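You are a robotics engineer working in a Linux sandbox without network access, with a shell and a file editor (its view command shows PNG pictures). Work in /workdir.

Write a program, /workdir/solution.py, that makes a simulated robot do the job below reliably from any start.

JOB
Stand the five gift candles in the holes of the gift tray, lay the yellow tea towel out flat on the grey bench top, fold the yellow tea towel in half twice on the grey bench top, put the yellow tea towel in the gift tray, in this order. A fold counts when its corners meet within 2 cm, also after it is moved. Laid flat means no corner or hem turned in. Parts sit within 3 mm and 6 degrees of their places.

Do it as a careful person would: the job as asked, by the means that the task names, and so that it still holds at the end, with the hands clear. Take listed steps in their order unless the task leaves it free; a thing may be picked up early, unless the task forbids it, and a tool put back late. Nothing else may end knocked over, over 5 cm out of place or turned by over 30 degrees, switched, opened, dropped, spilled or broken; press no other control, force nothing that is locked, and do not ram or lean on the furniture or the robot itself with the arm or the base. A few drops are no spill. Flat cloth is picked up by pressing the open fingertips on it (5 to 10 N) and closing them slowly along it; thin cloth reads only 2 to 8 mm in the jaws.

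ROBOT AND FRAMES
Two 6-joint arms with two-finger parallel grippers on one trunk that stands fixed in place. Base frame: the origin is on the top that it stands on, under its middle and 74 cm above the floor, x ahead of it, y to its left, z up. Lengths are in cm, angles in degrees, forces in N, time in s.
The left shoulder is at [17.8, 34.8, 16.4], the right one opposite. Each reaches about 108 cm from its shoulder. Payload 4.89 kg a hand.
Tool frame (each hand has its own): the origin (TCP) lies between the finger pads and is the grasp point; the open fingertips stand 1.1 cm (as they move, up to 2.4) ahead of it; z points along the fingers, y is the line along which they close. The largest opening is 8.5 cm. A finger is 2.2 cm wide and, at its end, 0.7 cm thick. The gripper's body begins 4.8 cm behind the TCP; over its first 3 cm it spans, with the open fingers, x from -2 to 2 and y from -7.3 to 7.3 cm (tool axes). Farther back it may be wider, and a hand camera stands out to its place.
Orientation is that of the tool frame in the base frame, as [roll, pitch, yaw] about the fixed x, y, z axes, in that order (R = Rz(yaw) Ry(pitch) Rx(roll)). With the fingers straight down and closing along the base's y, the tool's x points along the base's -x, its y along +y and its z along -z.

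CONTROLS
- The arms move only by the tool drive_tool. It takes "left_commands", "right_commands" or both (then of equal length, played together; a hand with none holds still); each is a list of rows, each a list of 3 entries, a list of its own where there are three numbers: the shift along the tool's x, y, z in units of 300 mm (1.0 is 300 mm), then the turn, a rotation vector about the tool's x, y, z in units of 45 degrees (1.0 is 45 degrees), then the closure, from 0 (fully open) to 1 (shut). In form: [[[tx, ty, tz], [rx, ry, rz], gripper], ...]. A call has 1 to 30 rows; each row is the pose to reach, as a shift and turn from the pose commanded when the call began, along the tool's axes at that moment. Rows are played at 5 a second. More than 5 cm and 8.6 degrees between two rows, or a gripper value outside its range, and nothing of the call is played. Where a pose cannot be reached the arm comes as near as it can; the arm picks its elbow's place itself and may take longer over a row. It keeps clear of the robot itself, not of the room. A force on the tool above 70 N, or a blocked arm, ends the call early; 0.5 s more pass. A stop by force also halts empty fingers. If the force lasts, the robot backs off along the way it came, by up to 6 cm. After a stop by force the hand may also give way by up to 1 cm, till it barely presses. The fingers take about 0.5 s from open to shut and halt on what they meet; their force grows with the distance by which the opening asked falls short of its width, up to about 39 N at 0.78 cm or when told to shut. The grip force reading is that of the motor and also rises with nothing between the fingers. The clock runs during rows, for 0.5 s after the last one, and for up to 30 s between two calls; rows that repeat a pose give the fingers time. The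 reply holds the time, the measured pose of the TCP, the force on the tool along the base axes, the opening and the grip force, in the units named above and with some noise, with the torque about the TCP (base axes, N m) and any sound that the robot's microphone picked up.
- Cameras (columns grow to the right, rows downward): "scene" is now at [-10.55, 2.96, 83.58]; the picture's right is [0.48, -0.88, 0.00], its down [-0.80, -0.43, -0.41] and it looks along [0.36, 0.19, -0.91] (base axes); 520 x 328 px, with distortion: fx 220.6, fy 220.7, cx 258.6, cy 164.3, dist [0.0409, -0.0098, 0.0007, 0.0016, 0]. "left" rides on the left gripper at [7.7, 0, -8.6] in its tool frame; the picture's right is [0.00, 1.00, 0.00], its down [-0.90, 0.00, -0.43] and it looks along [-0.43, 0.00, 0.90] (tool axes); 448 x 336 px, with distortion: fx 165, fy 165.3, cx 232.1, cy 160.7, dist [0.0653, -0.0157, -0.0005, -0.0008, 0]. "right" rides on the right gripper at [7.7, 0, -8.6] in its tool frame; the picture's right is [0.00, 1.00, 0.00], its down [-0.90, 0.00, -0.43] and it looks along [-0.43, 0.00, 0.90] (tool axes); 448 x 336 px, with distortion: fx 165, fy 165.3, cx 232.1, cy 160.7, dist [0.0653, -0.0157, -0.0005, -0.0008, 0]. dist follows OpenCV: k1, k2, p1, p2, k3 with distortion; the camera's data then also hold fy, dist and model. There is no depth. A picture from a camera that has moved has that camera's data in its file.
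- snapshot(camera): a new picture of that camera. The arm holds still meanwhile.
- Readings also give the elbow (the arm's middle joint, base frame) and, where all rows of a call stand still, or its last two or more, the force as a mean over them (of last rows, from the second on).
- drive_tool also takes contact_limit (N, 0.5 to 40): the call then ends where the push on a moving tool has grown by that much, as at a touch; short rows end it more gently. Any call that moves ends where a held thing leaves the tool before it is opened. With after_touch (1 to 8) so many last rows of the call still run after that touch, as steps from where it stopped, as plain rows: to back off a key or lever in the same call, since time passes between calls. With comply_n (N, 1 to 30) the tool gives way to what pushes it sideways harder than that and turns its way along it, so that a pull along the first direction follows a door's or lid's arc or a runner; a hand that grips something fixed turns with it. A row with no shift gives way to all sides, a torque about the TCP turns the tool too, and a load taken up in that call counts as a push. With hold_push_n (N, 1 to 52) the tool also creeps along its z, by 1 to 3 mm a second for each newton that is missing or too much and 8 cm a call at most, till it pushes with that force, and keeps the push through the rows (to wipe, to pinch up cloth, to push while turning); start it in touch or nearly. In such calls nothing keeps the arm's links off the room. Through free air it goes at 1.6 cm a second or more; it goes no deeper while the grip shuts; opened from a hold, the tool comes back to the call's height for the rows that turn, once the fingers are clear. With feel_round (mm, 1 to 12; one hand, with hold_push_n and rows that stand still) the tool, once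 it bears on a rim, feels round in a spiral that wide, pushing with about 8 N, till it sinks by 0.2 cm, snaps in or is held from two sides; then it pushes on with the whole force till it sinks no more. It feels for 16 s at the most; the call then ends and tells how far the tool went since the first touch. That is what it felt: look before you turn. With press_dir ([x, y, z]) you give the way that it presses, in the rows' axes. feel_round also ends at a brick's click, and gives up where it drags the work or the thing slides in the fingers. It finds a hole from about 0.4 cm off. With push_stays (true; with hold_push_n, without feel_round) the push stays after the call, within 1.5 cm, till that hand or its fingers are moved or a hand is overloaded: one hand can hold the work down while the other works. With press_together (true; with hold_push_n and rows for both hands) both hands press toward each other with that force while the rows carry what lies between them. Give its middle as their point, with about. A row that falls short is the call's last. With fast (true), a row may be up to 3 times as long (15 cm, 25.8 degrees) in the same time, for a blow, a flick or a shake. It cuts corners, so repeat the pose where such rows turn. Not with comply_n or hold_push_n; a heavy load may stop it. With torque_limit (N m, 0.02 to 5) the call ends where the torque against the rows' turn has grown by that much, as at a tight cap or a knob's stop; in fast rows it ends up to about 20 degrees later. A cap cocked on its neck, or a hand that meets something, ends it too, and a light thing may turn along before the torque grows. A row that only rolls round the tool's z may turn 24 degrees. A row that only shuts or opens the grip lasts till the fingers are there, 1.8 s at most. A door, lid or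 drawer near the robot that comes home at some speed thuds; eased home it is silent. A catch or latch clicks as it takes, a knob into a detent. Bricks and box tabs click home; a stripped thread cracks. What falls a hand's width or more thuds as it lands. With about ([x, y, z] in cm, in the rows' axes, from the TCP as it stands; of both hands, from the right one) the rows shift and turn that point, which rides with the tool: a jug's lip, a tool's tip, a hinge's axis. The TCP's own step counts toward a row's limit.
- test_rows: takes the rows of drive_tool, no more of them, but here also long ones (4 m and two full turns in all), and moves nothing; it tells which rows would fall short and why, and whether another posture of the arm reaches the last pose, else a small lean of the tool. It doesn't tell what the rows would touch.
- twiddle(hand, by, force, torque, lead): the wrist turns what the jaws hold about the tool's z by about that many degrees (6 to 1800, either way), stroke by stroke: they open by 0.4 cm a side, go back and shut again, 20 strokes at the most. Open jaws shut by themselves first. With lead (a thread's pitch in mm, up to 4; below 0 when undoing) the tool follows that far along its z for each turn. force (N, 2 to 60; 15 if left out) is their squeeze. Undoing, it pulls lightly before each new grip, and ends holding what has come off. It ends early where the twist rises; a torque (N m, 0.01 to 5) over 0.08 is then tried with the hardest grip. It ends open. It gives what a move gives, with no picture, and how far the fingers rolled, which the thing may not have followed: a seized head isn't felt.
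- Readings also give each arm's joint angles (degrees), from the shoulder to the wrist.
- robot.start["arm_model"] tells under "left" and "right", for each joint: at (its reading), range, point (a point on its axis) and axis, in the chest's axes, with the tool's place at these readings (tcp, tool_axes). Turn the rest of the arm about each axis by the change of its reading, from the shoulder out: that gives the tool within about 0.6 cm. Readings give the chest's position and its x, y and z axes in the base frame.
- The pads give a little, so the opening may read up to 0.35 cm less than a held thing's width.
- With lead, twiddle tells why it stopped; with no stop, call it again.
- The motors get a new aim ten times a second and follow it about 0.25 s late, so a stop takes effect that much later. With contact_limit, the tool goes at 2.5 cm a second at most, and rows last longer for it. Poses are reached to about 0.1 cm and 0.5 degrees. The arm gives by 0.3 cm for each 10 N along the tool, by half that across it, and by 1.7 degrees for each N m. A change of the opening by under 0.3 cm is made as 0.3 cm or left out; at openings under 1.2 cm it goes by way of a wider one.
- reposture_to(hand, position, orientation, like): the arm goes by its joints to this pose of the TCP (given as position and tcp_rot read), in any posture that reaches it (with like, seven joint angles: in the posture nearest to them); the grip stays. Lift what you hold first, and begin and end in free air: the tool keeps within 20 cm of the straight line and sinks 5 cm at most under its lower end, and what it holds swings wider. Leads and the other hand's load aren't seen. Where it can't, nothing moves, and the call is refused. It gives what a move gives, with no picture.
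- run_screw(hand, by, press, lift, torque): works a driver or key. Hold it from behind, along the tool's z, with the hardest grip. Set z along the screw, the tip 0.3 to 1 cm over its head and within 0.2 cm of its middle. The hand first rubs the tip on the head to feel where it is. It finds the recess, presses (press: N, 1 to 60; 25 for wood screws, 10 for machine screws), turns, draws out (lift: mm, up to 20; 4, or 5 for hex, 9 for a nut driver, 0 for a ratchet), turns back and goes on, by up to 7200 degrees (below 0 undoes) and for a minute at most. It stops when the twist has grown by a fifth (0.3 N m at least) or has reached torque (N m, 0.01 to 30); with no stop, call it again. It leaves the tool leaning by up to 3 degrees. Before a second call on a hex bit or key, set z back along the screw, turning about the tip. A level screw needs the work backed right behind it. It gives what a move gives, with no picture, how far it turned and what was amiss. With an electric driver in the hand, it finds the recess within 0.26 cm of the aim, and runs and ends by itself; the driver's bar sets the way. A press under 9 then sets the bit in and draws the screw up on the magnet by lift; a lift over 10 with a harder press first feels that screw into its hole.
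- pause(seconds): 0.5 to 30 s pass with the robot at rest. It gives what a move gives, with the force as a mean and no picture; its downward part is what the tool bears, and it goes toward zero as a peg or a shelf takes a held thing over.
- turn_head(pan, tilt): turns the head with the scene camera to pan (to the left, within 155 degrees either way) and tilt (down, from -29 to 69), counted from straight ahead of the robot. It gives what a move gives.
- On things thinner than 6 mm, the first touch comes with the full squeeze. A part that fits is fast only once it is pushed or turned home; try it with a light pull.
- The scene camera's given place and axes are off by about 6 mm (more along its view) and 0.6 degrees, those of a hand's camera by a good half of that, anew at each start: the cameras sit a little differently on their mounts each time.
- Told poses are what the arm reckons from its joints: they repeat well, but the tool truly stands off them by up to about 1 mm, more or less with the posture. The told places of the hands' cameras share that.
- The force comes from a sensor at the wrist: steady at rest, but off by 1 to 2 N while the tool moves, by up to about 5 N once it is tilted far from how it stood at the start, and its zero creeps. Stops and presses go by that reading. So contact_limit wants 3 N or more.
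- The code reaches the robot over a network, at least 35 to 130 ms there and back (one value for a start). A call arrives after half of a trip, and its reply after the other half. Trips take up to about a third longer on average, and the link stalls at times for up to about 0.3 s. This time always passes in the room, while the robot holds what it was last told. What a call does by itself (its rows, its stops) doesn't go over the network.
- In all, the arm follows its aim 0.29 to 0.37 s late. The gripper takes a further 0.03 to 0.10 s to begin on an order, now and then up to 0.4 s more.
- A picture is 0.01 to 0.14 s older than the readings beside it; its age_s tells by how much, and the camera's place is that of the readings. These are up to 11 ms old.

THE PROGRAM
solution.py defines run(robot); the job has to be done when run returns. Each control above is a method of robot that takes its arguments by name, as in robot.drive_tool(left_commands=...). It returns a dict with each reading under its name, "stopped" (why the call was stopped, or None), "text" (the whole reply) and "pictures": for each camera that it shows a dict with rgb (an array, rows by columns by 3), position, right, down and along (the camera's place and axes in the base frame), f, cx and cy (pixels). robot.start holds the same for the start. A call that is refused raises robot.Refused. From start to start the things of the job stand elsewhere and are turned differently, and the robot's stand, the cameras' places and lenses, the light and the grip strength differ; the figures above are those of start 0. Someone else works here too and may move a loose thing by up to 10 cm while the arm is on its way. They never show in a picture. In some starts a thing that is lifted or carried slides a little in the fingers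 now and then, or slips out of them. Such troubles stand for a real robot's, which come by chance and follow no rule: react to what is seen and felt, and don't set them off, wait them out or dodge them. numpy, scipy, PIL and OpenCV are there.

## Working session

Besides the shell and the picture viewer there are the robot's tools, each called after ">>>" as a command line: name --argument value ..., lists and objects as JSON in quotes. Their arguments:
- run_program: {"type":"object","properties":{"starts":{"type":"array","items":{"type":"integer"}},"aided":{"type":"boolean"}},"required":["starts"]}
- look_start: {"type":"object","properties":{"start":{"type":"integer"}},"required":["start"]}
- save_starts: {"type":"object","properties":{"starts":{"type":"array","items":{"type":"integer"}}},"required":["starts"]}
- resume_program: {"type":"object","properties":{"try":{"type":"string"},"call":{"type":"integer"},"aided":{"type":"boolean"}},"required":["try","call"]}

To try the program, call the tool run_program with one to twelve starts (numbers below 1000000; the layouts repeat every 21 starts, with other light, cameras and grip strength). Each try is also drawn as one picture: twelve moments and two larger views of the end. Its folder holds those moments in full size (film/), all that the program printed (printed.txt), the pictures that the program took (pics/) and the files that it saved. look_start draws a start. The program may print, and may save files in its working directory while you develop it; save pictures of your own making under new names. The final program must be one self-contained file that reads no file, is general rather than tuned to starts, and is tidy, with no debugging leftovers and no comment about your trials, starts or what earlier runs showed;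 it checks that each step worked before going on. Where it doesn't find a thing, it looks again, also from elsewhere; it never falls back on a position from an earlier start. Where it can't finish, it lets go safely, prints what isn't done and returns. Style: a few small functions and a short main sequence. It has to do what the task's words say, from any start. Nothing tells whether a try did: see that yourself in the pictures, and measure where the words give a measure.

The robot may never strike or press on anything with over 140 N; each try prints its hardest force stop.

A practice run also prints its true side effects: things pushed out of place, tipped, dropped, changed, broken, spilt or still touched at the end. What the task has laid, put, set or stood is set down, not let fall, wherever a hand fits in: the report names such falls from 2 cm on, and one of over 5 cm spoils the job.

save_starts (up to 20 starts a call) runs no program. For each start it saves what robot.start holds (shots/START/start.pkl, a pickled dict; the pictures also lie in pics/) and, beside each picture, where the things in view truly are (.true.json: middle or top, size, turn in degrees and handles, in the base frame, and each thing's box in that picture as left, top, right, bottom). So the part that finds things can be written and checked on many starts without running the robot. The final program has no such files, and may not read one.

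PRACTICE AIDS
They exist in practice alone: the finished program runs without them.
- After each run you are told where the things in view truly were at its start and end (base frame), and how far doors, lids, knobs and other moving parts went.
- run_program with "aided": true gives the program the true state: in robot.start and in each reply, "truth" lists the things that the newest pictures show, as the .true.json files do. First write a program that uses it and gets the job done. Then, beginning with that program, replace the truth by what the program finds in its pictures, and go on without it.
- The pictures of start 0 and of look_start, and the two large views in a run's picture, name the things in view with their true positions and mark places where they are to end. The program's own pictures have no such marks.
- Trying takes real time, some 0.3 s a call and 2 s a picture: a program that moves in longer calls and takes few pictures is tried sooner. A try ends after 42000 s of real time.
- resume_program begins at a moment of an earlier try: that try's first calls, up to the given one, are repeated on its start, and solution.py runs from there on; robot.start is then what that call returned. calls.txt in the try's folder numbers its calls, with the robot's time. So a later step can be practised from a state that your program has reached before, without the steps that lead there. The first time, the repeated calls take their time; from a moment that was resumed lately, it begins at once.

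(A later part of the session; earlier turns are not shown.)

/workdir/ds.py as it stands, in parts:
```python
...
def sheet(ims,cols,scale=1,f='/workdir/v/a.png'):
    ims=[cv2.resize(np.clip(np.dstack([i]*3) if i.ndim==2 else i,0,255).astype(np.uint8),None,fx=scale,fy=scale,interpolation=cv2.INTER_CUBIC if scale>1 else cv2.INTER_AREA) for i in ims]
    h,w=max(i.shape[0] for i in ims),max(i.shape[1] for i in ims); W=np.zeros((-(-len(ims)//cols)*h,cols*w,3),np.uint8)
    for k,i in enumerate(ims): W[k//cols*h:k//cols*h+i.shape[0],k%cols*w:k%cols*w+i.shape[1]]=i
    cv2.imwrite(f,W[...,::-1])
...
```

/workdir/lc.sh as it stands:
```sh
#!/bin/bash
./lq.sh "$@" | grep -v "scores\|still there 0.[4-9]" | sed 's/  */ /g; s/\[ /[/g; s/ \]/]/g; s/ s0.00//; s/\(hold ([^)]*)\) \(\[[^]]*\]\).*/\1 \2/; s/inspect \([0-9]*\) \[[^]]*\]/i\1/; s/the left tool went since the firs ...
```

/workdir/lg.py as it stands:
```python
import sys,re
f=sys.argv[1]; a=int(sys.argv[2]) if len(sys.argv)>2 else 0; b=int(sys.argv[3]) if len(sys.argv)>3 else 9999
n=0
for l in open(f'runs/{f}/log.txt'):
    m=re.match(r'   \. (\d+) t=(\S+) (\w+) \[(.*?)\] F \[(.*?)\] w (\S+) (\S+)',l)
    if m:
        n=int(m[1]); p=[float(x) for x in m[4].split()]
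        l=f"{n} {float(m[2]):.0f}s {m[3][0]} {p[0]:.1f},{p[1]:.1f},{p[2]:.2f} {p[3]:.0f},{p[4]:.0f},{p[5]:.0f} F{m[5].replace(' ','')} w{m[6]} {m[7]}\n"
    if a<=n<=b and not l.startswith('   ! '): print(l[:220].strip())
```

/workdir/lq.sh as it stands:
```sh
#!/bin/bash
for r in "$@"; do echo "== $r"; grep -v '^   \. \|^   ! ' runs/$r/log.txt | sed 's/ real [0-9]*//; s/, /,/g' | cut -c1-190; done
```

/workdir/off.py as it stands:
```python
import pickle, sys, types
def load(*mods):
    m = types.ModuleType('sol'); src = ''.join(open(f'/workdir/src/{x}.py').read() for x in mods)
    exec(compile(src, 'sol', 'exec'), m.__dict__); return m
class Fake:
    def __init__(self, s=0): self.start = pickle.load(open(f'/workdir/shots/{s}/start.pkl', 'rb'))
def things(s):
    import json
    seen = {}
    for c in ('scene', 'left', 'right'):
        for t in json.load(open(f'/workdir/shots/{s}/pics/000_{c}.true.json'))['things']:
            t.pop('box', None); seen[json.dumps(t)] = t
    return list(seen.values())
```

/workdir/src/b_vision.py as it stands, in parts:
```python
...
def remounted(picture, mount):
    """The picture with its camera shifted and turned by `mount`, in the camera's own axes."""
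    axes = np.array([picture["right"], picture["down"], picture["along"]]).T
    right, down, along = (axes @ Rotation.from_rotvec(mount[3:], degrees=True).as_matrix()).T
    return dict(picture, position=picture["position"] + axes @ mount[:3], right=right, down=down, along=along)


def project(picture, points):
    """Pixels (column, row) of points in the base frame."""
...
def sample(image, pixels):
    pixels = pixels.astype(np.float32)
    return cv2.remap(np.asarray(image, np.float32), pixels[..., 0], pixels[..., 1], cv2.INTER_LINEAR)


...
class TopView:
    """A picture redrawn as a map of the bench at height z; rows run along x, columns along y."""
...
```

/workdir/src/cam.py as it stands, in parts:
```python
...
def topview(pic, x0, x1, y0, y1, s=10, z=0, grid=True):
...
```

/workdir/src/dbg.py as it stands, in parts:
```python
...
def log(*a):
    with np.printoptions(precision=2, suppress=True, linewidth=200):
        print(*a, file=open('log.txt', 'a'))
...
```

View /workdir/v/a.png

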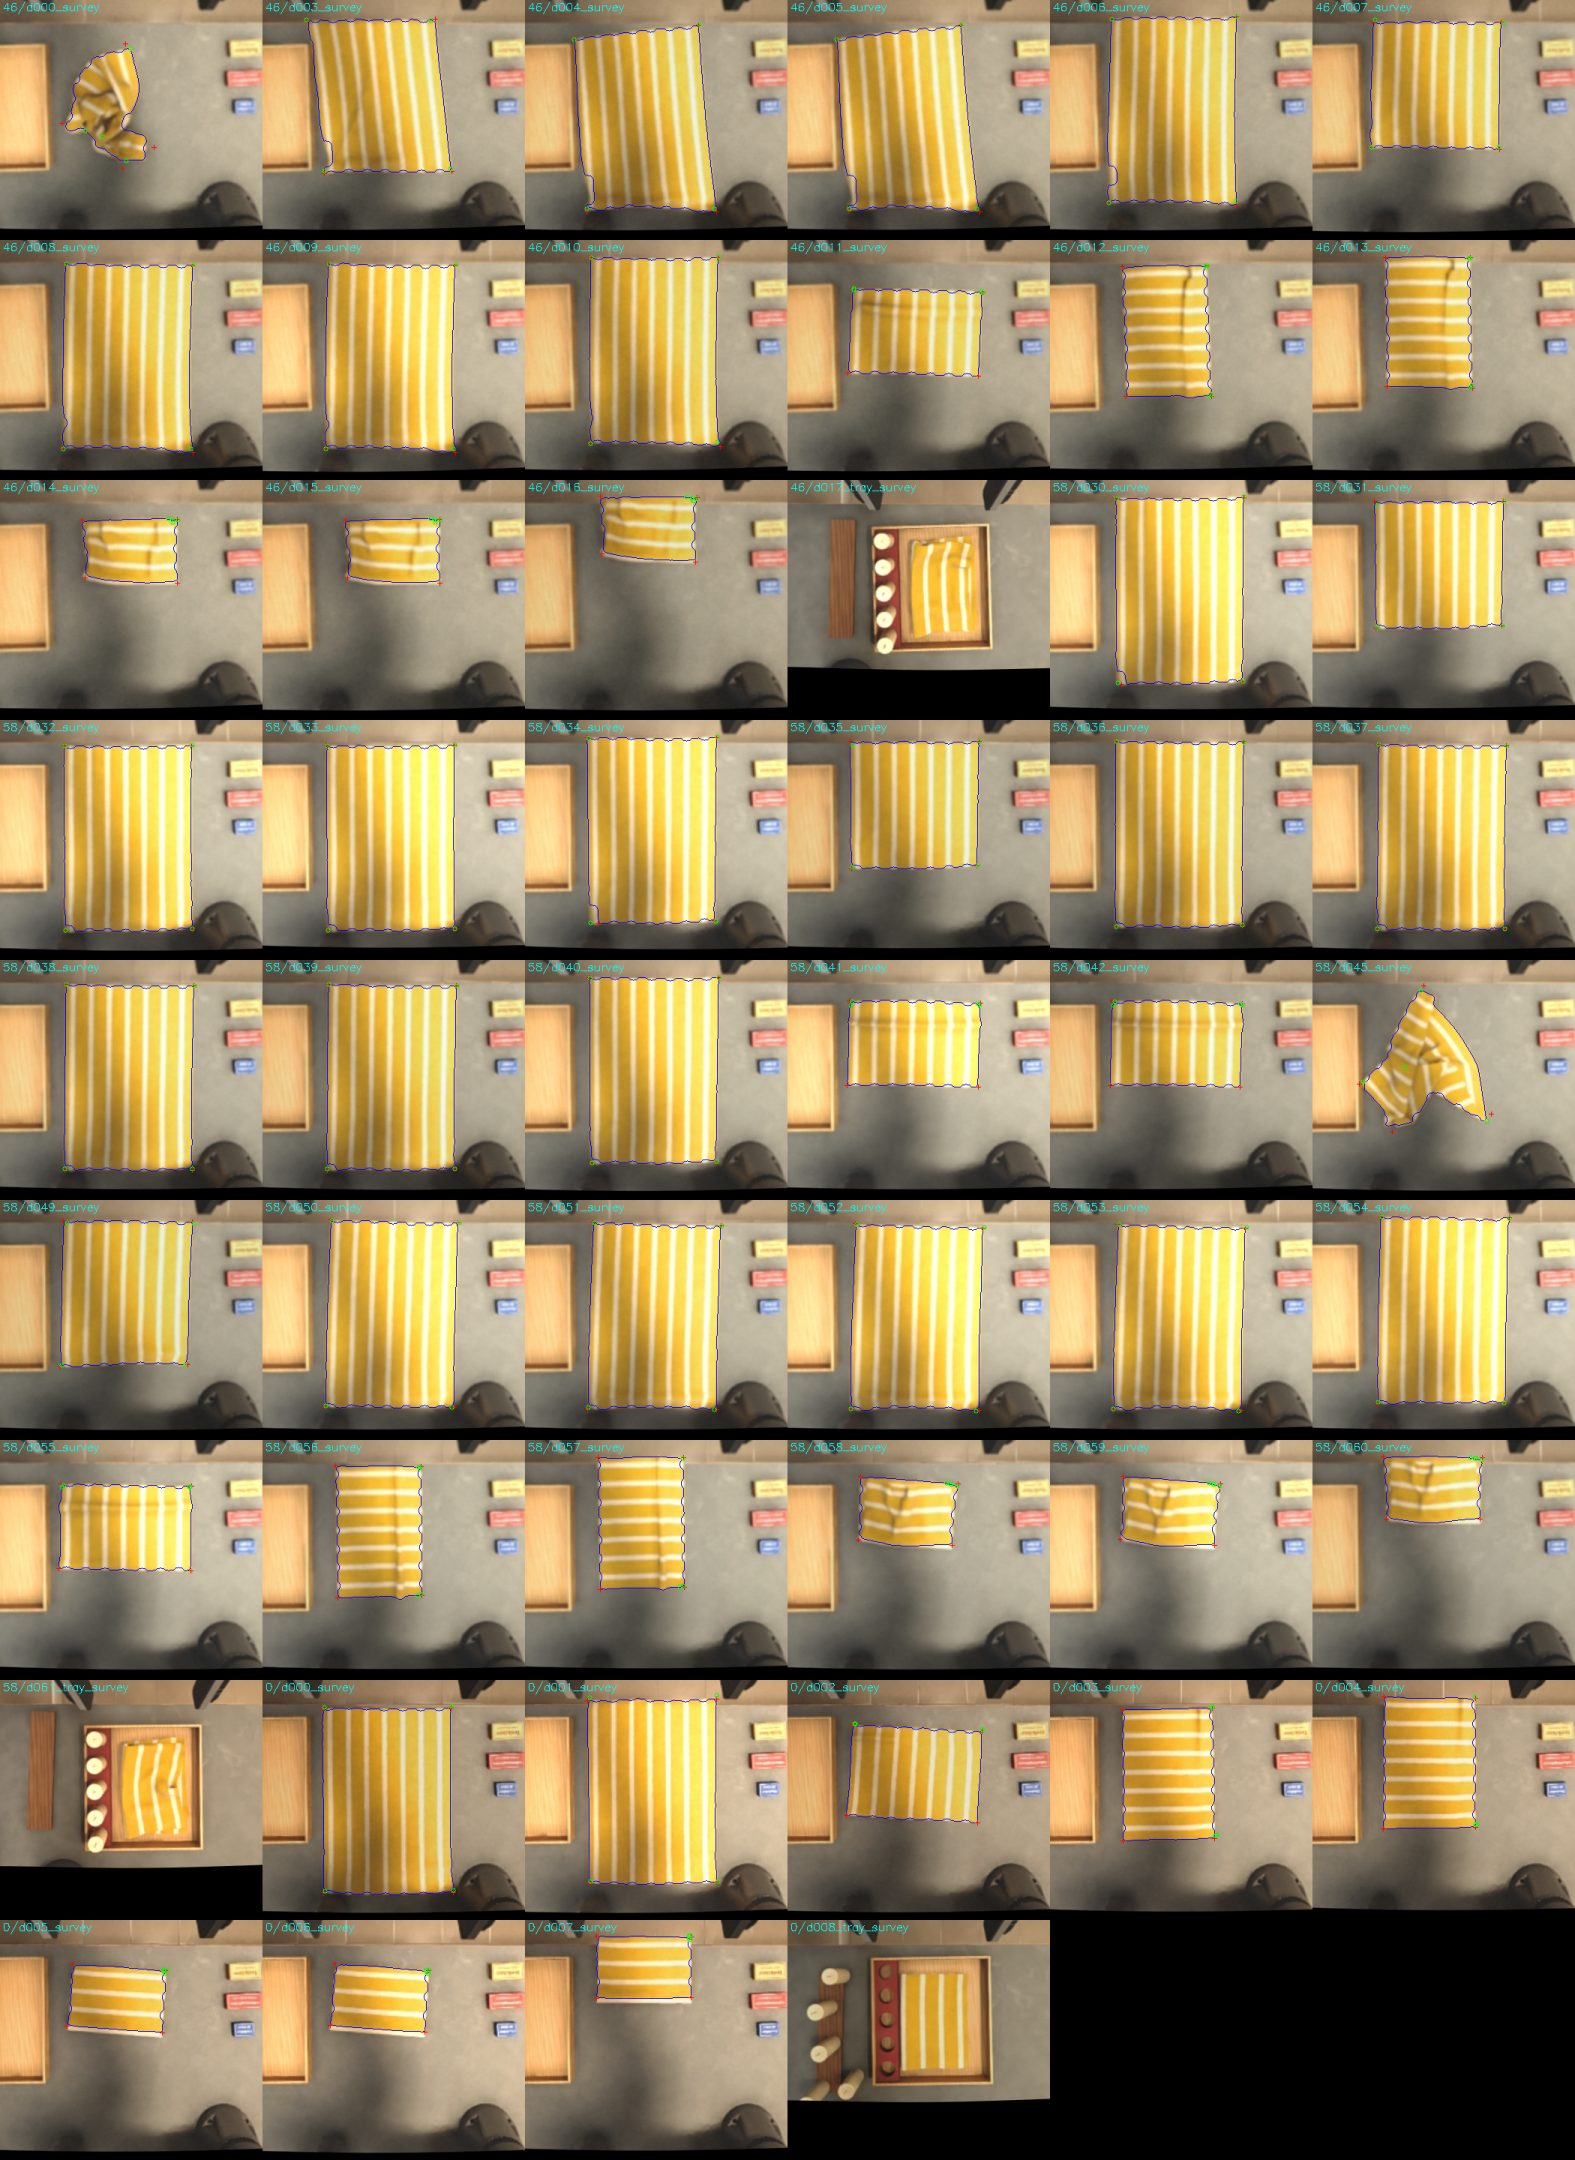

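```bash
cd /workdir; python3 lg.py 036_start47 243 250 | cut -c1-130; ./lc.sh 036_start44 | cut -c1-330 | head -14; nproc; ls runs/036_start44 | head; ls runs/036_start44/film; ls runs/036_start44/pics | sed -n '120,135p'
```

```text
244 574s l 59.4,-1.3,0.26 50,0,-90 F-2.0,0.0,-1.2 w6.93 0.1
244 574s r 59.7,-32.3,0.28 50,0,90 F0.0,-0.9,1.7 w7.19 0.1
245 576s l 54.9,-1.2,3.06 49,-0,-90 F-0.8,0.7,-0.4 w6.93 0.4
245 576s r 54.6,-32.2,0.97 50,0,90 F-0.7,-0.9,-2.4 w7.49 1.7
!! stopped in row 8 (right hand): the force on the tool passed its limit at 93 N (the readings are from after the stop); the comma
TROUBLE stopped in row 8 (right hand): the force on the tool passed its limit at 93 N (the readings are from after the stop); the 
246 577s l 54.9,-1.2,3.04 50,-0,-90 F-2.1,0.5,-1.5 w8.51 0.0
247 582s l 46.0,26.0,21.94 0,-0,-0 F-0.8,-0.4,0.0 w8.51 0.0
248 584s r 54.7,-32.2,1.09 50,0,90 F-0.4,-1.6,1.3 w8.51 0.0
249 589s r 46.0,-51.9,22.03 0,0,-0 F-1.0,-0.2,-0.2 w8.51 0.0
250 591s l 46.0,26.0,22.03 -0,0,0 F-0.5,-0.5,-0.1 w8.51 0.1

== 036_start44 contrast 0.7mount {'left': [-0.041,-0.168,0.127,-0.031,-0.085,-0.25],'right': [-0.009,0.337,-0.177,-0.067,-0.11,-0.362]} contrast 0.72
# survey 25 56.5 [30.62 19.07] -104.9 [0 0 0 0 0] i31 0:0 s0.86 [0.07 -0.21 0.13] 0:0 s0.72 hold (0,1.1) [50.78 44.99 3.42] still there 0.28 goal [27.66 7.95 3.1] [-0. -0. -96.] held 38 [0.2 -0.01 0.07] 0:0 above 1.58 [-0.1 -0.3 0.9] felt 1.58 !!  [0.01,0.12,-1.64] !! stopped in row 12 (left hand): it sank and bears again,or is 
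# survey 52 123.2 [30.66 19.] -104.8 [0 0 1 0 0] i58 0:0 s0.79 [0.09 -0.22 0.13] 0:0 s0.69 hold (0,1.1) [37.16 44.88 3.42] goal [33.71 6.29 3.1] [-0. -0. -108.] held 65 [0.21 0.02 0.06] 0:0 above 1.64 [0.2 -0.1 0.6] felt 1.63 !!  [0.11,0.16,-1.66] !! stopped in row 12 (left hand): it sank and bears again,or is held from two side
# survey 79 189.8 [30.69 18.93] -104.9 [0 0 1 1 0] i85 0:0 s0.82 [0.11 -0.17 0.1] 0:0 s0.68 hold (15,1.1) [43.96 44.93 3.46] goal [21.74 9.41 3.1] [-4.64 -14.27 -108.] held 92 [0.16 -0.01 0.1] 0:0 above 1.57 [-0.3 0.7 -0.3] felt -0.03 contrast 0.7
# survey 105 251.6 [30.66 18.89] -104.8 [0 1 1 1 0] i111 0:0 s0.72 [0.11 -0.18 0.15] 0:0 s0.68 hold (30,1.5) [23.53 44.82 3.41] goal [15.74 10.93 3.1] [27.41 12.2 24.] held 118 [0.15 -0.01 0.1] 0:0 above 1.54 [1.1 1.2 -0.3] felt -0.06 contrast 0.67
# survey 131 309.5 [30.62 18.84] -104.7 [1 1 1 1 0] i137 90:90 s0.79 [0.04 -0.05 0.02] 90:90 s0.81 hold (-53,1.5) [30.05 53.15 1.9] goal [39.69 4.56 3.1] [5.54 52.71 -96.] held 144 [0. 0. -0.05] 0:0 above 1.98 [0.5 0.7 3.] felt 1.86 !!  [-0.06,0.35,-0.65] felt 1.21 contrast 0.63 goal [39.61 4.67 3.1] [5.54 52.71 -96.] held 152 [
# survey 172 444.4 [30.04 18.79] -104.4 [1 1 1 1 0] i178 0:0 s0.86 [0.03 -0.08 0.] 0:0 s0.71 hold (0,1.1) [33.68 21.12 3.11] goal [39.19 4.57 3.1] [-0. -0. -60.] held 185 [-0.05 -0.01 0.03] 0:0 above 1.56 [0.1 0.6 0.3] felt 1.43 !!  [0.14,0.46,-0.37] felt 1.05 contrast 0.67 goal [39.28 4.93 3.1] [-0. -0. -60.] held 193 [-0.02 -0
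# survey 213 562.3 [29.29 19.22] -103.1 [1 1 1 1 0] i219 0:0 s0.87 [0.14 -0.05 -0.09] 0:0 s0.65 hold (-15,1.1) [33.01 21.95 3.24] goal [38.74 5.2 3.1] [-7.5 12.99 -60.] held 226 [-0.01 0.02 -0.27] 0:0 above 1.87 [0.2 0.8 1.8] felt 1.78 !!  [0.03,-0.4,-0.34] felt 1.42 contrast 0.59 goal [38.72 4.56 3.1] [-7.5 12.99 -60.] held 234
# survey 254 680.1 [29.05 18.82] -103.8 [1 1 1 1 0] i260 0:0 s0.85 [0.15 0.03 -0.04] 0:0 s0.65 hold (15,1.1) [32.98 21.93 3.2] goal [38.36 4.69 3.1] [-7.5 12.99 120.] held 267 [0.08 -0.03 -0.06] 0:0 above 1.87 [-0.4 0.2 1.8] felt 1.9 !!  [0.31,0.19,-0.64] felt 1.26 contrast 0.69 goal [38.62 5. 3.1] [-7.5 12.99 120.] held 275 [0.
# survey 295 792.9 [29.03 18.8] -102.8 [1 1 1 1 0] i301 0:0 s0.83 [0.2 0.01 -0.14] 0:0 s0.64 hold (-30,1.5) [32.68 21.81 3.31] goal [38.59 4.84 3.1] [-15. 25.98 -60.] held 308 [0.08 -0.03 -0.17] 0:0 above 2.17 [-0.2 0.1 3.3] felt 2.1 !!  [0.02,0.21,-0.5] !! stopped in row 12 (left hand): it sank and bears again,or is held from t
# survey 336 907.6 [29.94 18.13] -104.0 [1 1 1 1 0] i342 0:0 s0.82 [0.12 -0.01 -0.15] 0:0 s0.64 hold (30,1.5) [33.85 20.99 3.29] goal [39.19 3.97 3.1] [-15. 25.98 120.] held 349 [0.06 0.01 -0.19] 0:0 above 2.18 [-0.6 -0.6 4.] felt 2.15 !!  [-0.03,-0.09,-0.43] felt 1.71 contrast 0.63 goal [39.29 3.88 3.1] [-15. 25.98 120.] held 3
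# survey 377 1034.2 [30.34 17.94] -104.0 [1 1 1 1 0] i383 17:0 s0.77 [0.08 -0.1 -0.01] 0:0 s0.72 hold (-15,1.1) [28.03 16.6 3.14] goal [39.6 3.78 3.1] [-7.5 12.99 -60.] held 390 [0.07 -0.02 -0.1] 0:0 above 2.22 [-0.6 -0.1 2.5] felt 2.18 !!  [-0.53,0.2,-0.47] felt 1.72 contrast 0.59 goal [39.87 3.62 3.1] [-7.5 12.99 -60.] held 39
# survey 418 1155.8 [30.91 17.4] -104.3 [1 1 1 1 0] i424 0:0 s0.78 [0.13 -0.1 -0.04] 0:0 s0.64 hold (-15,1.1) [34.9 20.3 3.19] still there 0.39 goal [40.1 3.19 3.1] [-7.5 12.99 -60.] held 431 [0.14 0.04 -0.15] 0:0 above 2.01 [-1. -0.5 2.2] felt 1.91 !!  [-0.41,-0.38,-0.12] felt 1.8 contrast 0.58 goal [40.77 2.6 3.1] [-4.64 14.27
2
calls.txt
film
film.png
keep.pkl
log.txt
pics
printed.txt
solution.py
00_0s.png
01_44s.png
02_111s.png
03_171s.png
04_282s.png
05_432s.png
06_668s.png
07_919s.png
08_1152s.png
09_1363s.png
10_1696s.png
11_1988s.png
200_left.png
202_left.json
202_left.png
204_left.json
204_left.png
206_left.json
206_left.png
208_left.json
208_left.png
211_left.json
211_left.png
213_left.json
213_left.png
215_left.json
215_left.png
220_left.json
```

```bash
cd /workdir; cat ds.py mont.py; cat /tmp/d1.py | head -50; cat dry.py
```

```text
import pickle, glob, numpy as np, cv2
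DS={int(f.split('start')[1].split('/')[0]):pickle.load(open(f,'rb')) for f in sorted(glob.glob('/workdir/runs/024_*/views.pkl'))}
def true(D,name):
    return list({tuple(t['centre']):t for p in D.values() if p for t in p['truth'] if t['name']==name and 'centre' in t}.values())
def sheet(ims,cols,scale=1,f='/workdir/v/a.png'):
    ims=[cv2.resize(np.clip(np.dstack([i]*3) if i.ndim==2 else i,0,255).astype(np.uint8),None,fx=scale,fy=scale,interpolation=cv2.INTER_CUBIC if scale>1 else cv2.INTER_AREA) for i in ims]
    h,w=max(i.shape[0] for i in ims),max(i.shape[1] for i in ims); W=np.zeros((-(-len(ims)//cols)*h,cols*w,3),np.uint8)
    for k,i in enumerate(ims): W[k//cols*h:k//cols*h+i.shape[0],k%cols*w:k%cols*w+i.shape[1]]=i
    cv2.imwrite(f,W[...,::-1])
def kept(run):
    f=open(f'/workdir/runs/{run}/keep.pkl','rb'); out={}
    while True:
        try: k=pickle.load(f); out[k['n']]=k
        except EOFError: return out
import sys,cv2,numpy as np
def mont(files,out,cols=3,scale=1,labels=None):
    ims=[cv2.imread(f) if isinstance(f,str) else f for f in files]
    h=max(i.shape[0] for i in ims);w=max(i.shape[1] for i in ims)
    rows=(len(ims)+cols-1)//cols
    M=np.zeros((rows*h,cols*w,3),np.uint8)
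    for k,i in enumerate(ims):
        i=i.copy()
        if labels: cv2.putText(i,str(labels[k]),(3,14),0,0.5,(255,255,0),1)
        M[k//cols*h:k//cols*h+i.shape[0],k%cols*w:k%cols*w+i.shape[1]]=i
    if scale!=1: M=cv2.resize(M,None,fx=scale,fy=scale,interpolation=cv2.INTER_CUBIC if scale>1 else cv2.INTER_AREA)
    cv2.imwrite(out,M)
if __name__=='__main__':
    f=sys.argv[4:]
    mont(f,sys.argv[1],int(sys.argv[2]),float(sys.argv[3]),['/'.join(x.split('/')[-3::2]) for x in f])
import sys,os; sys.path.insert(0,'/workdir'); os.chdir('/tmp')
from inter import *
m=off.load('a_core','dbg','b_vision','c_tray','d_candle','d_handle','d_room','e_towel')
np.set_printoptions(precision=1,suppress=True,linewidth=200)
m.log=lambda *a: print(*a) if '!!' in str(a[0]) else None
old=m.check_path
def cp(rig,paths,points):
    old(rig,paths,points); hs=list(paths)
    g=min((gap(*[p[hs.index(h)] if h in hs else rig.pose(h) for h in m.HANDS]),p.round().tolist()) for p in points[::2])
    if g[0][0]<4: print('  gap',g)
m.check_path=cp; m.show_towel=lambda *a:None
class Rect(m.Towel):
    def __init__(s,x0,x1,y0,y1,lengthwise=True):
        s.view=v=m.TopView(cam.load('/workdir/runs/018_start4/pics/118_right.png')); s.mask=(v.xy[...,0]>=x0)&(v.xy[...,0]<=x1)&(v.xy[...,1]>=y0)&(v.xy[...,1]<=y1)
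        s.area,s.middle=s.mask.sum()/25,v.xy[s.mask].mean(0); c=m.cv2.findContours(s.mask.astype(np.uint8),m.cv2.RETR_EXTERNAL,m.cv2.CHAIN_APPROX_NONE)[0][0][:,0]
        s.outline=v.xy[c[:,1],c[:,0]]; s.skew=0; s.lengthwise=lengthwise; s.far=np.array([[x1,y1],[x1,y0]],float); s.near=np.array([[x0,y1],[x0,y0]],float)
def script(*ts):
    ts=list(ts)
    def sv(rig,tray):
        m.park(rig,'left'); m.look_at(rig,'right',(32,m.LANE),54); return ts.pop(0)
    m.survey_towel=sv
def go(name,f):
    print(name); rig=m.make_rig(Kin()); m.park(rig,'left'); m.look_at(rig,'right',(32,m.LANE),54)
    try: f(rig); m.park(rig,'left','right')
    except m.Failed as e: print('  FAILED',e)
tray=m.Tray((34,20),90)
if __name__=='__main__':
    for t in (Rect(5.2,54.8,-30,-2),Rect(18,52.6,-33,2,False),Rect(18,48,-33,2,False)):
        rig=m.make_rig(Kin())
        for h,a in (('right',45),('left',135)): print(next(m.pinch_poses(rig,h,tray,t,a))[0])
        go('spread',lambda r:m.spread_once(r,tray,t))
    script(Rect(18,57,-30,2),Rect(5.2,54,-30,2)); go('pull',lambda r:m.pull_in(r,tray))
    script(Rect(5.2,54.8,-33,1.6),Rect(8,57.6,-33,1.6)); go('face',lambda r:m.spread_once(r,tray,Rect(5.2,54.8,-33,1.6)))
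    go('turn',lambda r:m.turn_folded(r,Rect(26,50.8,-33,1.6)))
    for t in ((34,20,90),(37,20,90),(37,20,-90),(34,21,0),(37,21,180)):
        script(Rect(40,57.6,-25,0)); go(f'put {t}',lambda r:m.put_in_tray(r,m.Tray(t[:2],t[2])))
    m.lower_hem=lambda rig,tray,near:(np.array([47.,near[1]]),0)
    script(Rect(8,57.3,-33.5,.8),Rect(25,49.6,-33.5,.8)); go('fold',lambda r:m.fold(r,tray,49.3,34.3))
    script(Rect(8,57.3,-37.5,-3.2),Rect(25,49.6,-33.5,.8)); go('fold',lambda r:m.fold(r,tray,49.3,34.3))
"""Kinematic dry run of towel moves with canned vision."""
import sys, os; sys.path.insert(0,'/workdir'); sys.path.insert(0,'/workdir/src')
import off, cam, numpy as np
from scipy.spatial.transform import Rotation as R
class Kin(off.Fake):
    class Refused(Exception): pass
    def __init__(s, n=4):
        super().__init__(n); s.st = dict(s.start, stopped=None, text='time')
    def drive_tool(s, **k):
        for h in ('left','right'):
            rows = k.get(h+'_commands')
            if not rows: continue
            A = R.from_euler('xyz', s.st[h+'_tcp_rot'], degrees=True); pt, pr = np.zeros(3), R.identity()
            assert len(rows) <= 30
            for t, r, g in rows:
                t, r = np.array(t)*30, R.from_rotvec(np.array(r)*45, degrees=True)
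                assert np.linalg.norm(t-pt) <= 5 and np.degrees((pr.inv()*r).magnitude()) <= 8.6
                pt, pr = t, r
            s.st = dict(s.st, **{h+'_position': s.st[h+'_position']+A.apply(t), h+'_tcp_rot': (A*r).as_euler('xyz', degrees=True), h+'_width': max(0.2, 8.5*(1-g))})
            n = len(rows)
        s.st['time'] = round(s.st['time'] + n/5 + 0.8, 1)
        return s.st
    def pause(s, seconds): return s.st
    def snapshot(s, camera): return dict(s.st, pictures={camera: cam.load('/workdir/runs/018_start4/pics/118_right.png')})
```

```bash
cd /workdir; cat inter.py off.py src/cam.py; python3 - <<'E'
import sys,glob; sys.path.insert(0,'src')
import off,cam,numpy as np
from ds import sheet
m=off.load('a_core','dbg','b_vision')
ims=[]
for f in sorted(glob.glob('runs/036_start44/pics/*left.png'))[:60]:
    n=int(f.split('/')[-1][:3])
    if n in (25,26,131,132,172,173,24,130,171):
        v=m.TopView(cam.load(f),2); ims.append(v.rgb[340:110:-1,480:280:-1]); print(f)
sheet(ims,3,2)
E
```

```text
from dry import *
m=off.load('a_core','dbg','b_vision','tray_stub','e_towel')
from numpy.linalg import norm
UP=m.UP
def spheres(hand,pose):
    mirror = np.array([1, -1 if hand == "left" else 1, 1])
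    base, tcp = np.array([6,-42,16.4]), pose[:3] * mirror
    x, y, z = m.tool_axes(pose).T * mirror
    wrist = tcp - 24.2 * z
    radius = norm((wrist - base)[:2])
    out = np.r_[m.heading(m.bearing(wrist - base) - np.degrees(np.arcsin(min(1,13.4 / radius)))), 0]
    side = np.array([-out[1], out[0], 0]); link = m.unit(np.cross(z, side))
    fe = wrist - 10 * link - 12.7 * side
    ahead, above = (fe - base) @ out, (fe - base)[2]; reach = np.hypot(ahead, above)
    sh = np.arctan2(ahead, above) - np.arccos(min(1,(42.5 ** 2 + reach ** 2 - 39.2 ** 2) / (85 * reach)))
    elbow = base + 42.5 * (np.sin(sh) * out + np.cos(sh) * UP)
    segs=[('sh',base,base+14*side,7.5),('up',base+13.8*side,elbow+13.8*side,6.0),('el',elbow,elbow+13.8*side,6),('fore',elbow,fe,4.5),('w1',fe,wrist-10*link,4.5),('w2',wrist-10*link,wrist,4.5),('w3',wrist,tcp-12*z,4.5),('cam',tcp+7.7*x-9.6*z,tcp-9*z,3),('fing',tcp-5*z,tcp,2)]
    return [(n,np.linspace(a,b,12)*mirror,r) for n,a,b,r in segs]
def gap(l,r):
    return min((round(norm(a[:,None]-b,axis=-1).min()-ra-rb,1),na,nb) for na,a,ra in spheres('left',np.array(l,float)) for nb,b,rb in spheres('right',np.array(r,float)))
if __name__=='__main__':
    os.chdir('/tmp'); rig=m.make_rig(Kin())
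    print(gap([44.7,24.7,25.63,0,-16,-180],[23.7,24.5,25.6,0,0,2]))
    print(gap([44.7,27,23.5,0,-16,-180],[23.5,26.3,24.2,0,0,2]))
    print(gap([44.6,24.4,32.5,0,-16,-180],[25.1,18.7,32.4,0,0,2]))
    print(gap([17.87,-15.27,12.65,0,0,0],[46,-52,22,0,0,2]))
    for cx in (34,38):
      for ahead in (-90,-80,-100):
        for y0 in (27,22):
            out=[]
            for way,z,p in ((2,24,0),(0,17,0),(8,12,10),(14,6,28),(16,1.6,28)):
                ps=[m.hem_pose(rig,h,np.array([cx,y0])+way*m.heading(ahead)+m.SIDE[h]*10.7*m.heading(ahead+90),z,p,ahead) for h in m.HANDS]
                out.append((gap(*ps),[round(norm(p[3:5])) for p in ps]))
            print(cx,ahead,y0,*[f'{g[0]}{g[1]}/{g[2]}{p}' for g,p in out])
import pickle, sys, types
def load(*mods):
    m = types.ModuleType('sol'); src = ''.join(open(f'/workdir/src/{x}.py').read() for x in mods)
    exec(compile(src, 'sol', 'exec'), m.__dict__); return m
class Fake:
    def __init__(self, s=0): self.start = pickle.load(open(f'/workdir/shots/{s}/start.pkl', 'rb'))
def things(s):
    import json
    seen = {}
    for c in ('scene', 'left', 'right'):
        for t in json.load(open(f'/workdir/shots/{s}/pics/000_{c}.true.json'))['things']:
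            t.pop('box', None); seen[json.dumps(t)] = t
    return list(seen.values())
import cv2, json, numpy as np
def load(path):
    d=json.load(open(path[:-4]+'.json')); d={k:(np.array(v,float) if isinstance(v,list) else v) for k,v in d.items()}
    d['rgb']=cv2.imread(path)[:,:,::-1].copy(); return d
def project(pic, pts):
    d = np.asarray(pts, float) - pic['position']
    z = np.maximum(d @ pic['along'], 1e-3); x, y = d @ pic['right'] / z, d @ pic['down'] / z
    k1, k2, p1, p2 = pic['dist'][:4]; r2 = np.minimum(x * x + y * y, 4); g = 1 + k1 * r2 + k2 * r2 * r2
    return np.stack([pic['f'] * (x * g + 2 * p1 * x * y + p2 * (r2 + 2 * x * x)) + pic['cx'], pic['fy'] * (y * g + p1 * (r2 + 2 * y * y) + 2 * p2 * x * y) + pic['cy']], -1)
def topview(pic, x0, x1, y0, y1, s=10, z=0, grid=True):
    X, Y = np.meshgrid(x1 - np.arange(int((x1 - x0) * s)) / s, y1 - np.arange(int((y1 - y0) * s)) / s, indexing='ij')
    uv = project(pic, np.stack([X, Y, 0 * X + z], -1)).astype(np.float32)
    im = cv2.remap(np.ascontiguousarray(pic['rgb'][:, :, ::-1]), uv[..., 0], uv[..., 1], cv2.INTER_LINEAR)
    if grid:
        for x in range(int(np.ceil(x0/10)*10), int(x1)+1, 10):
            for y in range(int(np.ceil(y0/10)*10), int(y1)+1, 10):
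                c=(int((y1-y)*s),int((x1-x)*s)); cv2.drawMarker(im,c,(255,255,0),0,6); cv2.putText(im,f'{x},{y}',(c[0]+2,c[1]-3),0,0.3,(255,255,0))
    return im
runs/036_start44/pics/025_left.png
runs/036_start44/pics/131_left.png
```

View /workdir/v/a.png

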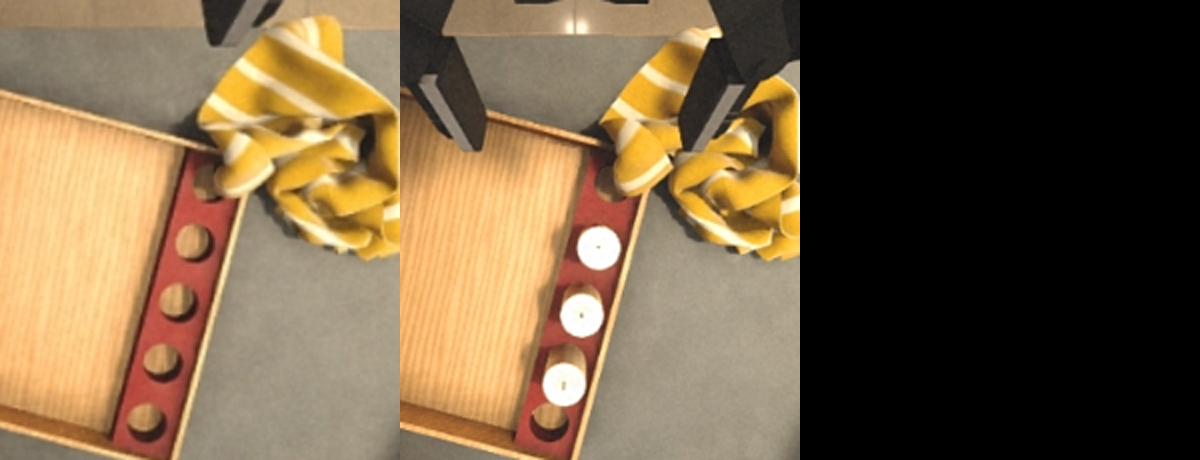

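```bash
cd /workdir; cat > surv.py <<'E'
"""All towel surveys of earlier runs: (name, picture, true corners)."""
import sys,glob,re; sys.path.insert(0,'/workdir/src')
import off,cam,numpy as np
def surveys(m,*pats):
    for pat in pats:
      for r in sorted(glob.glob('/workdir/runs/'+pat)):
        L=open(r+'/log.txt').read(); mt=re.search(r'^mount (.*)',L,re.M)
        mt=eval(mt[1])['right'] if mt else [0]*6
        for k in re.finditer(r'^# survey call (\d+) t \S+ real \d+ ?(\[\[.*\]\])?',L,re.M):
            f=f'{r}/pics/{int(k[1]):03d}_right.png'
            try: p=cam.load(f)
            except Exception: continue
            yield r.split('/')[-1].replace('start','')+'/'+k[1], m.remounted(p,np.array(mt,float)), np.array(eval(k[2])) if k[2] else None
E
python3 - <<'E'
from surv import *
import json
m=off.load('a_core','dbg','b_vision')
seen=set()
for n,p,c in surveys(m,'036*','032*'):
    if n.split('/')[0] in seen: continue
    seen.add(n.split('/')[0]); out=[]
    for y in (-40,-32,8):
        xs=np.arange(53,57.5,0.05); pts=np.stack(np.broadcast_arrays(xs[:,None],y+np.arange(-3,3,.2)[None],0.),-1)
        rgb=m.sample(p['rgb'],m.project(p,pts)).mean(1); s=np.log(rgb[:,0]/rgb[:,2]); out.append(round(xs[np.argmin(abs(s-(s[:10].mean()+s[-10:].mean())/2))],2))
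    print(n,out)
for s in (0,1,2,5,9): print([(t['name'],t.get('centre') or t.get('top'),t.get('yaw')) for t in off.things(s) if 'bench' in t['name'] or 'tealight' in t['name']][:3])
E
sed -n '243,247p' runs/036_start47/calls.txt | cut -c1-300
```

```text
036_31/309 [np.float64(55.75), np.float64(55.5), np.float64(55.7)]
036_43/247 [np.float64(55.6), np.float64(55.5), np.float64(56.05)]
036_46/275 [np.float64(55.85), np.float64(56.95), np.float64(55.75)]
036_47/232 [np.float64(55.75), np.float64(56.3), np.float64(55.95)]
036_50/260 [np.float64(55.85), np.float64(55.85), np.float64(55.75)]
036_58/341 [np.float64(55.9), np.float64(56.9), np.float64(55.65)]
032_0/152 [np.float64(55.75), np.float64(55.9), np.float64(55.85)]
032_1/102 [np.float64(53.0), np.float64(53.0), np.float64(53.0)]
032_11/68 [np.float64(55.6), np.float64(57.0), np.float64(55.6)]
032_17/107 [np.float64(53.0), np.float64(53.0), np.float64(53.0)]
032_4/137 [np.float64(53.9), np.float64(56.45), np.float64(53.0)]
032_9/107 [np.float64(53.0), np.float64(53.0), np.float64(53.0)]
[('grey bench top', [15.7, -10.4, 0.0], -90.0), ('tealight pack', [49.2, -46.8, 1.0], 93.0)]
[('grey bench top', [15.7, -10.4, 0.0], -90.0)]
[('grey bench top', [15.7, -10.4, 0.0], -90.0)]
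[('grey bench top', [15.7, -10.4, 0.0], -90.0), ('tealight pack', [49.2, -46.8, 1.0], 93.0)]
[('grey bench top', [15.7, -10.4, 0.0], -90.0), ('tealight pack', [49.2, -46.8, 1.0], 93.0)]
243 568.1 s snapshot
244 573.5 s drive_tool
245 575.9 s drive_tool
246 577.0 s drive_tool
247 582.3 s drive_tool<stdin>:10: RuntimeWarning: invalid value encountered in divide
```

```bash
cd /workdir; python3 - <<'E'
from surv import *
print([t for t in off.things(0) if 'bench' in t['name']])
m=off.load('a_core','dbg','b_vision')
from ds import sheet
ims=[]
for r,ns in (('036_start44',(131,)),('036_start46',(260,265,272)),('036_start58',(514,))):
  mt=eval(re.search(r'^mount (.*)',open(f'runs/{r}/log.txt').read(),re.M)[1])
  for n in ns:
    for f in glob.glob(f'runs/{r}/pics/{n:03d}_*.png'):
        h=f.split('_')[-1][:-4]; p=m.remounted(cam.load(f),np.array(mt[h])); print(f,p['position'].round(1))
        im=cam.topview(p,50,60,p['position'][1]-14,p['position'][1]+14,20,0,False)
        for x in (55,56): im[int((60-x)*20),::8]=(255,0,0)
        ims.append(im[...,::-1])
sheet(ims,2,1)
E
for r in runs/036* runs/032*; do grep -h "^   \. .* \[5[45]\.[0-9 ]* .* [23]\.[0-9]* *\(49\|50\).* w [67]\." $r/log.txt | sed 's/  */ /g' | cut -c1-110; done | head -24
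```

```text
[{'name': 'grey bench top', 'top': [15.7, -10.4, 0.0], 'size': [187.3, 78.6], 'yaw': -90.0}]
runs/036_start44/pics/131_left.png [37.5  7.7 30.1]
runs/036_start46/pics/265_right.png [ 25.3 -37.2  58.7]
runs/036_start46/pics/272_right.png [ 71.3 -37.   19.5]
```

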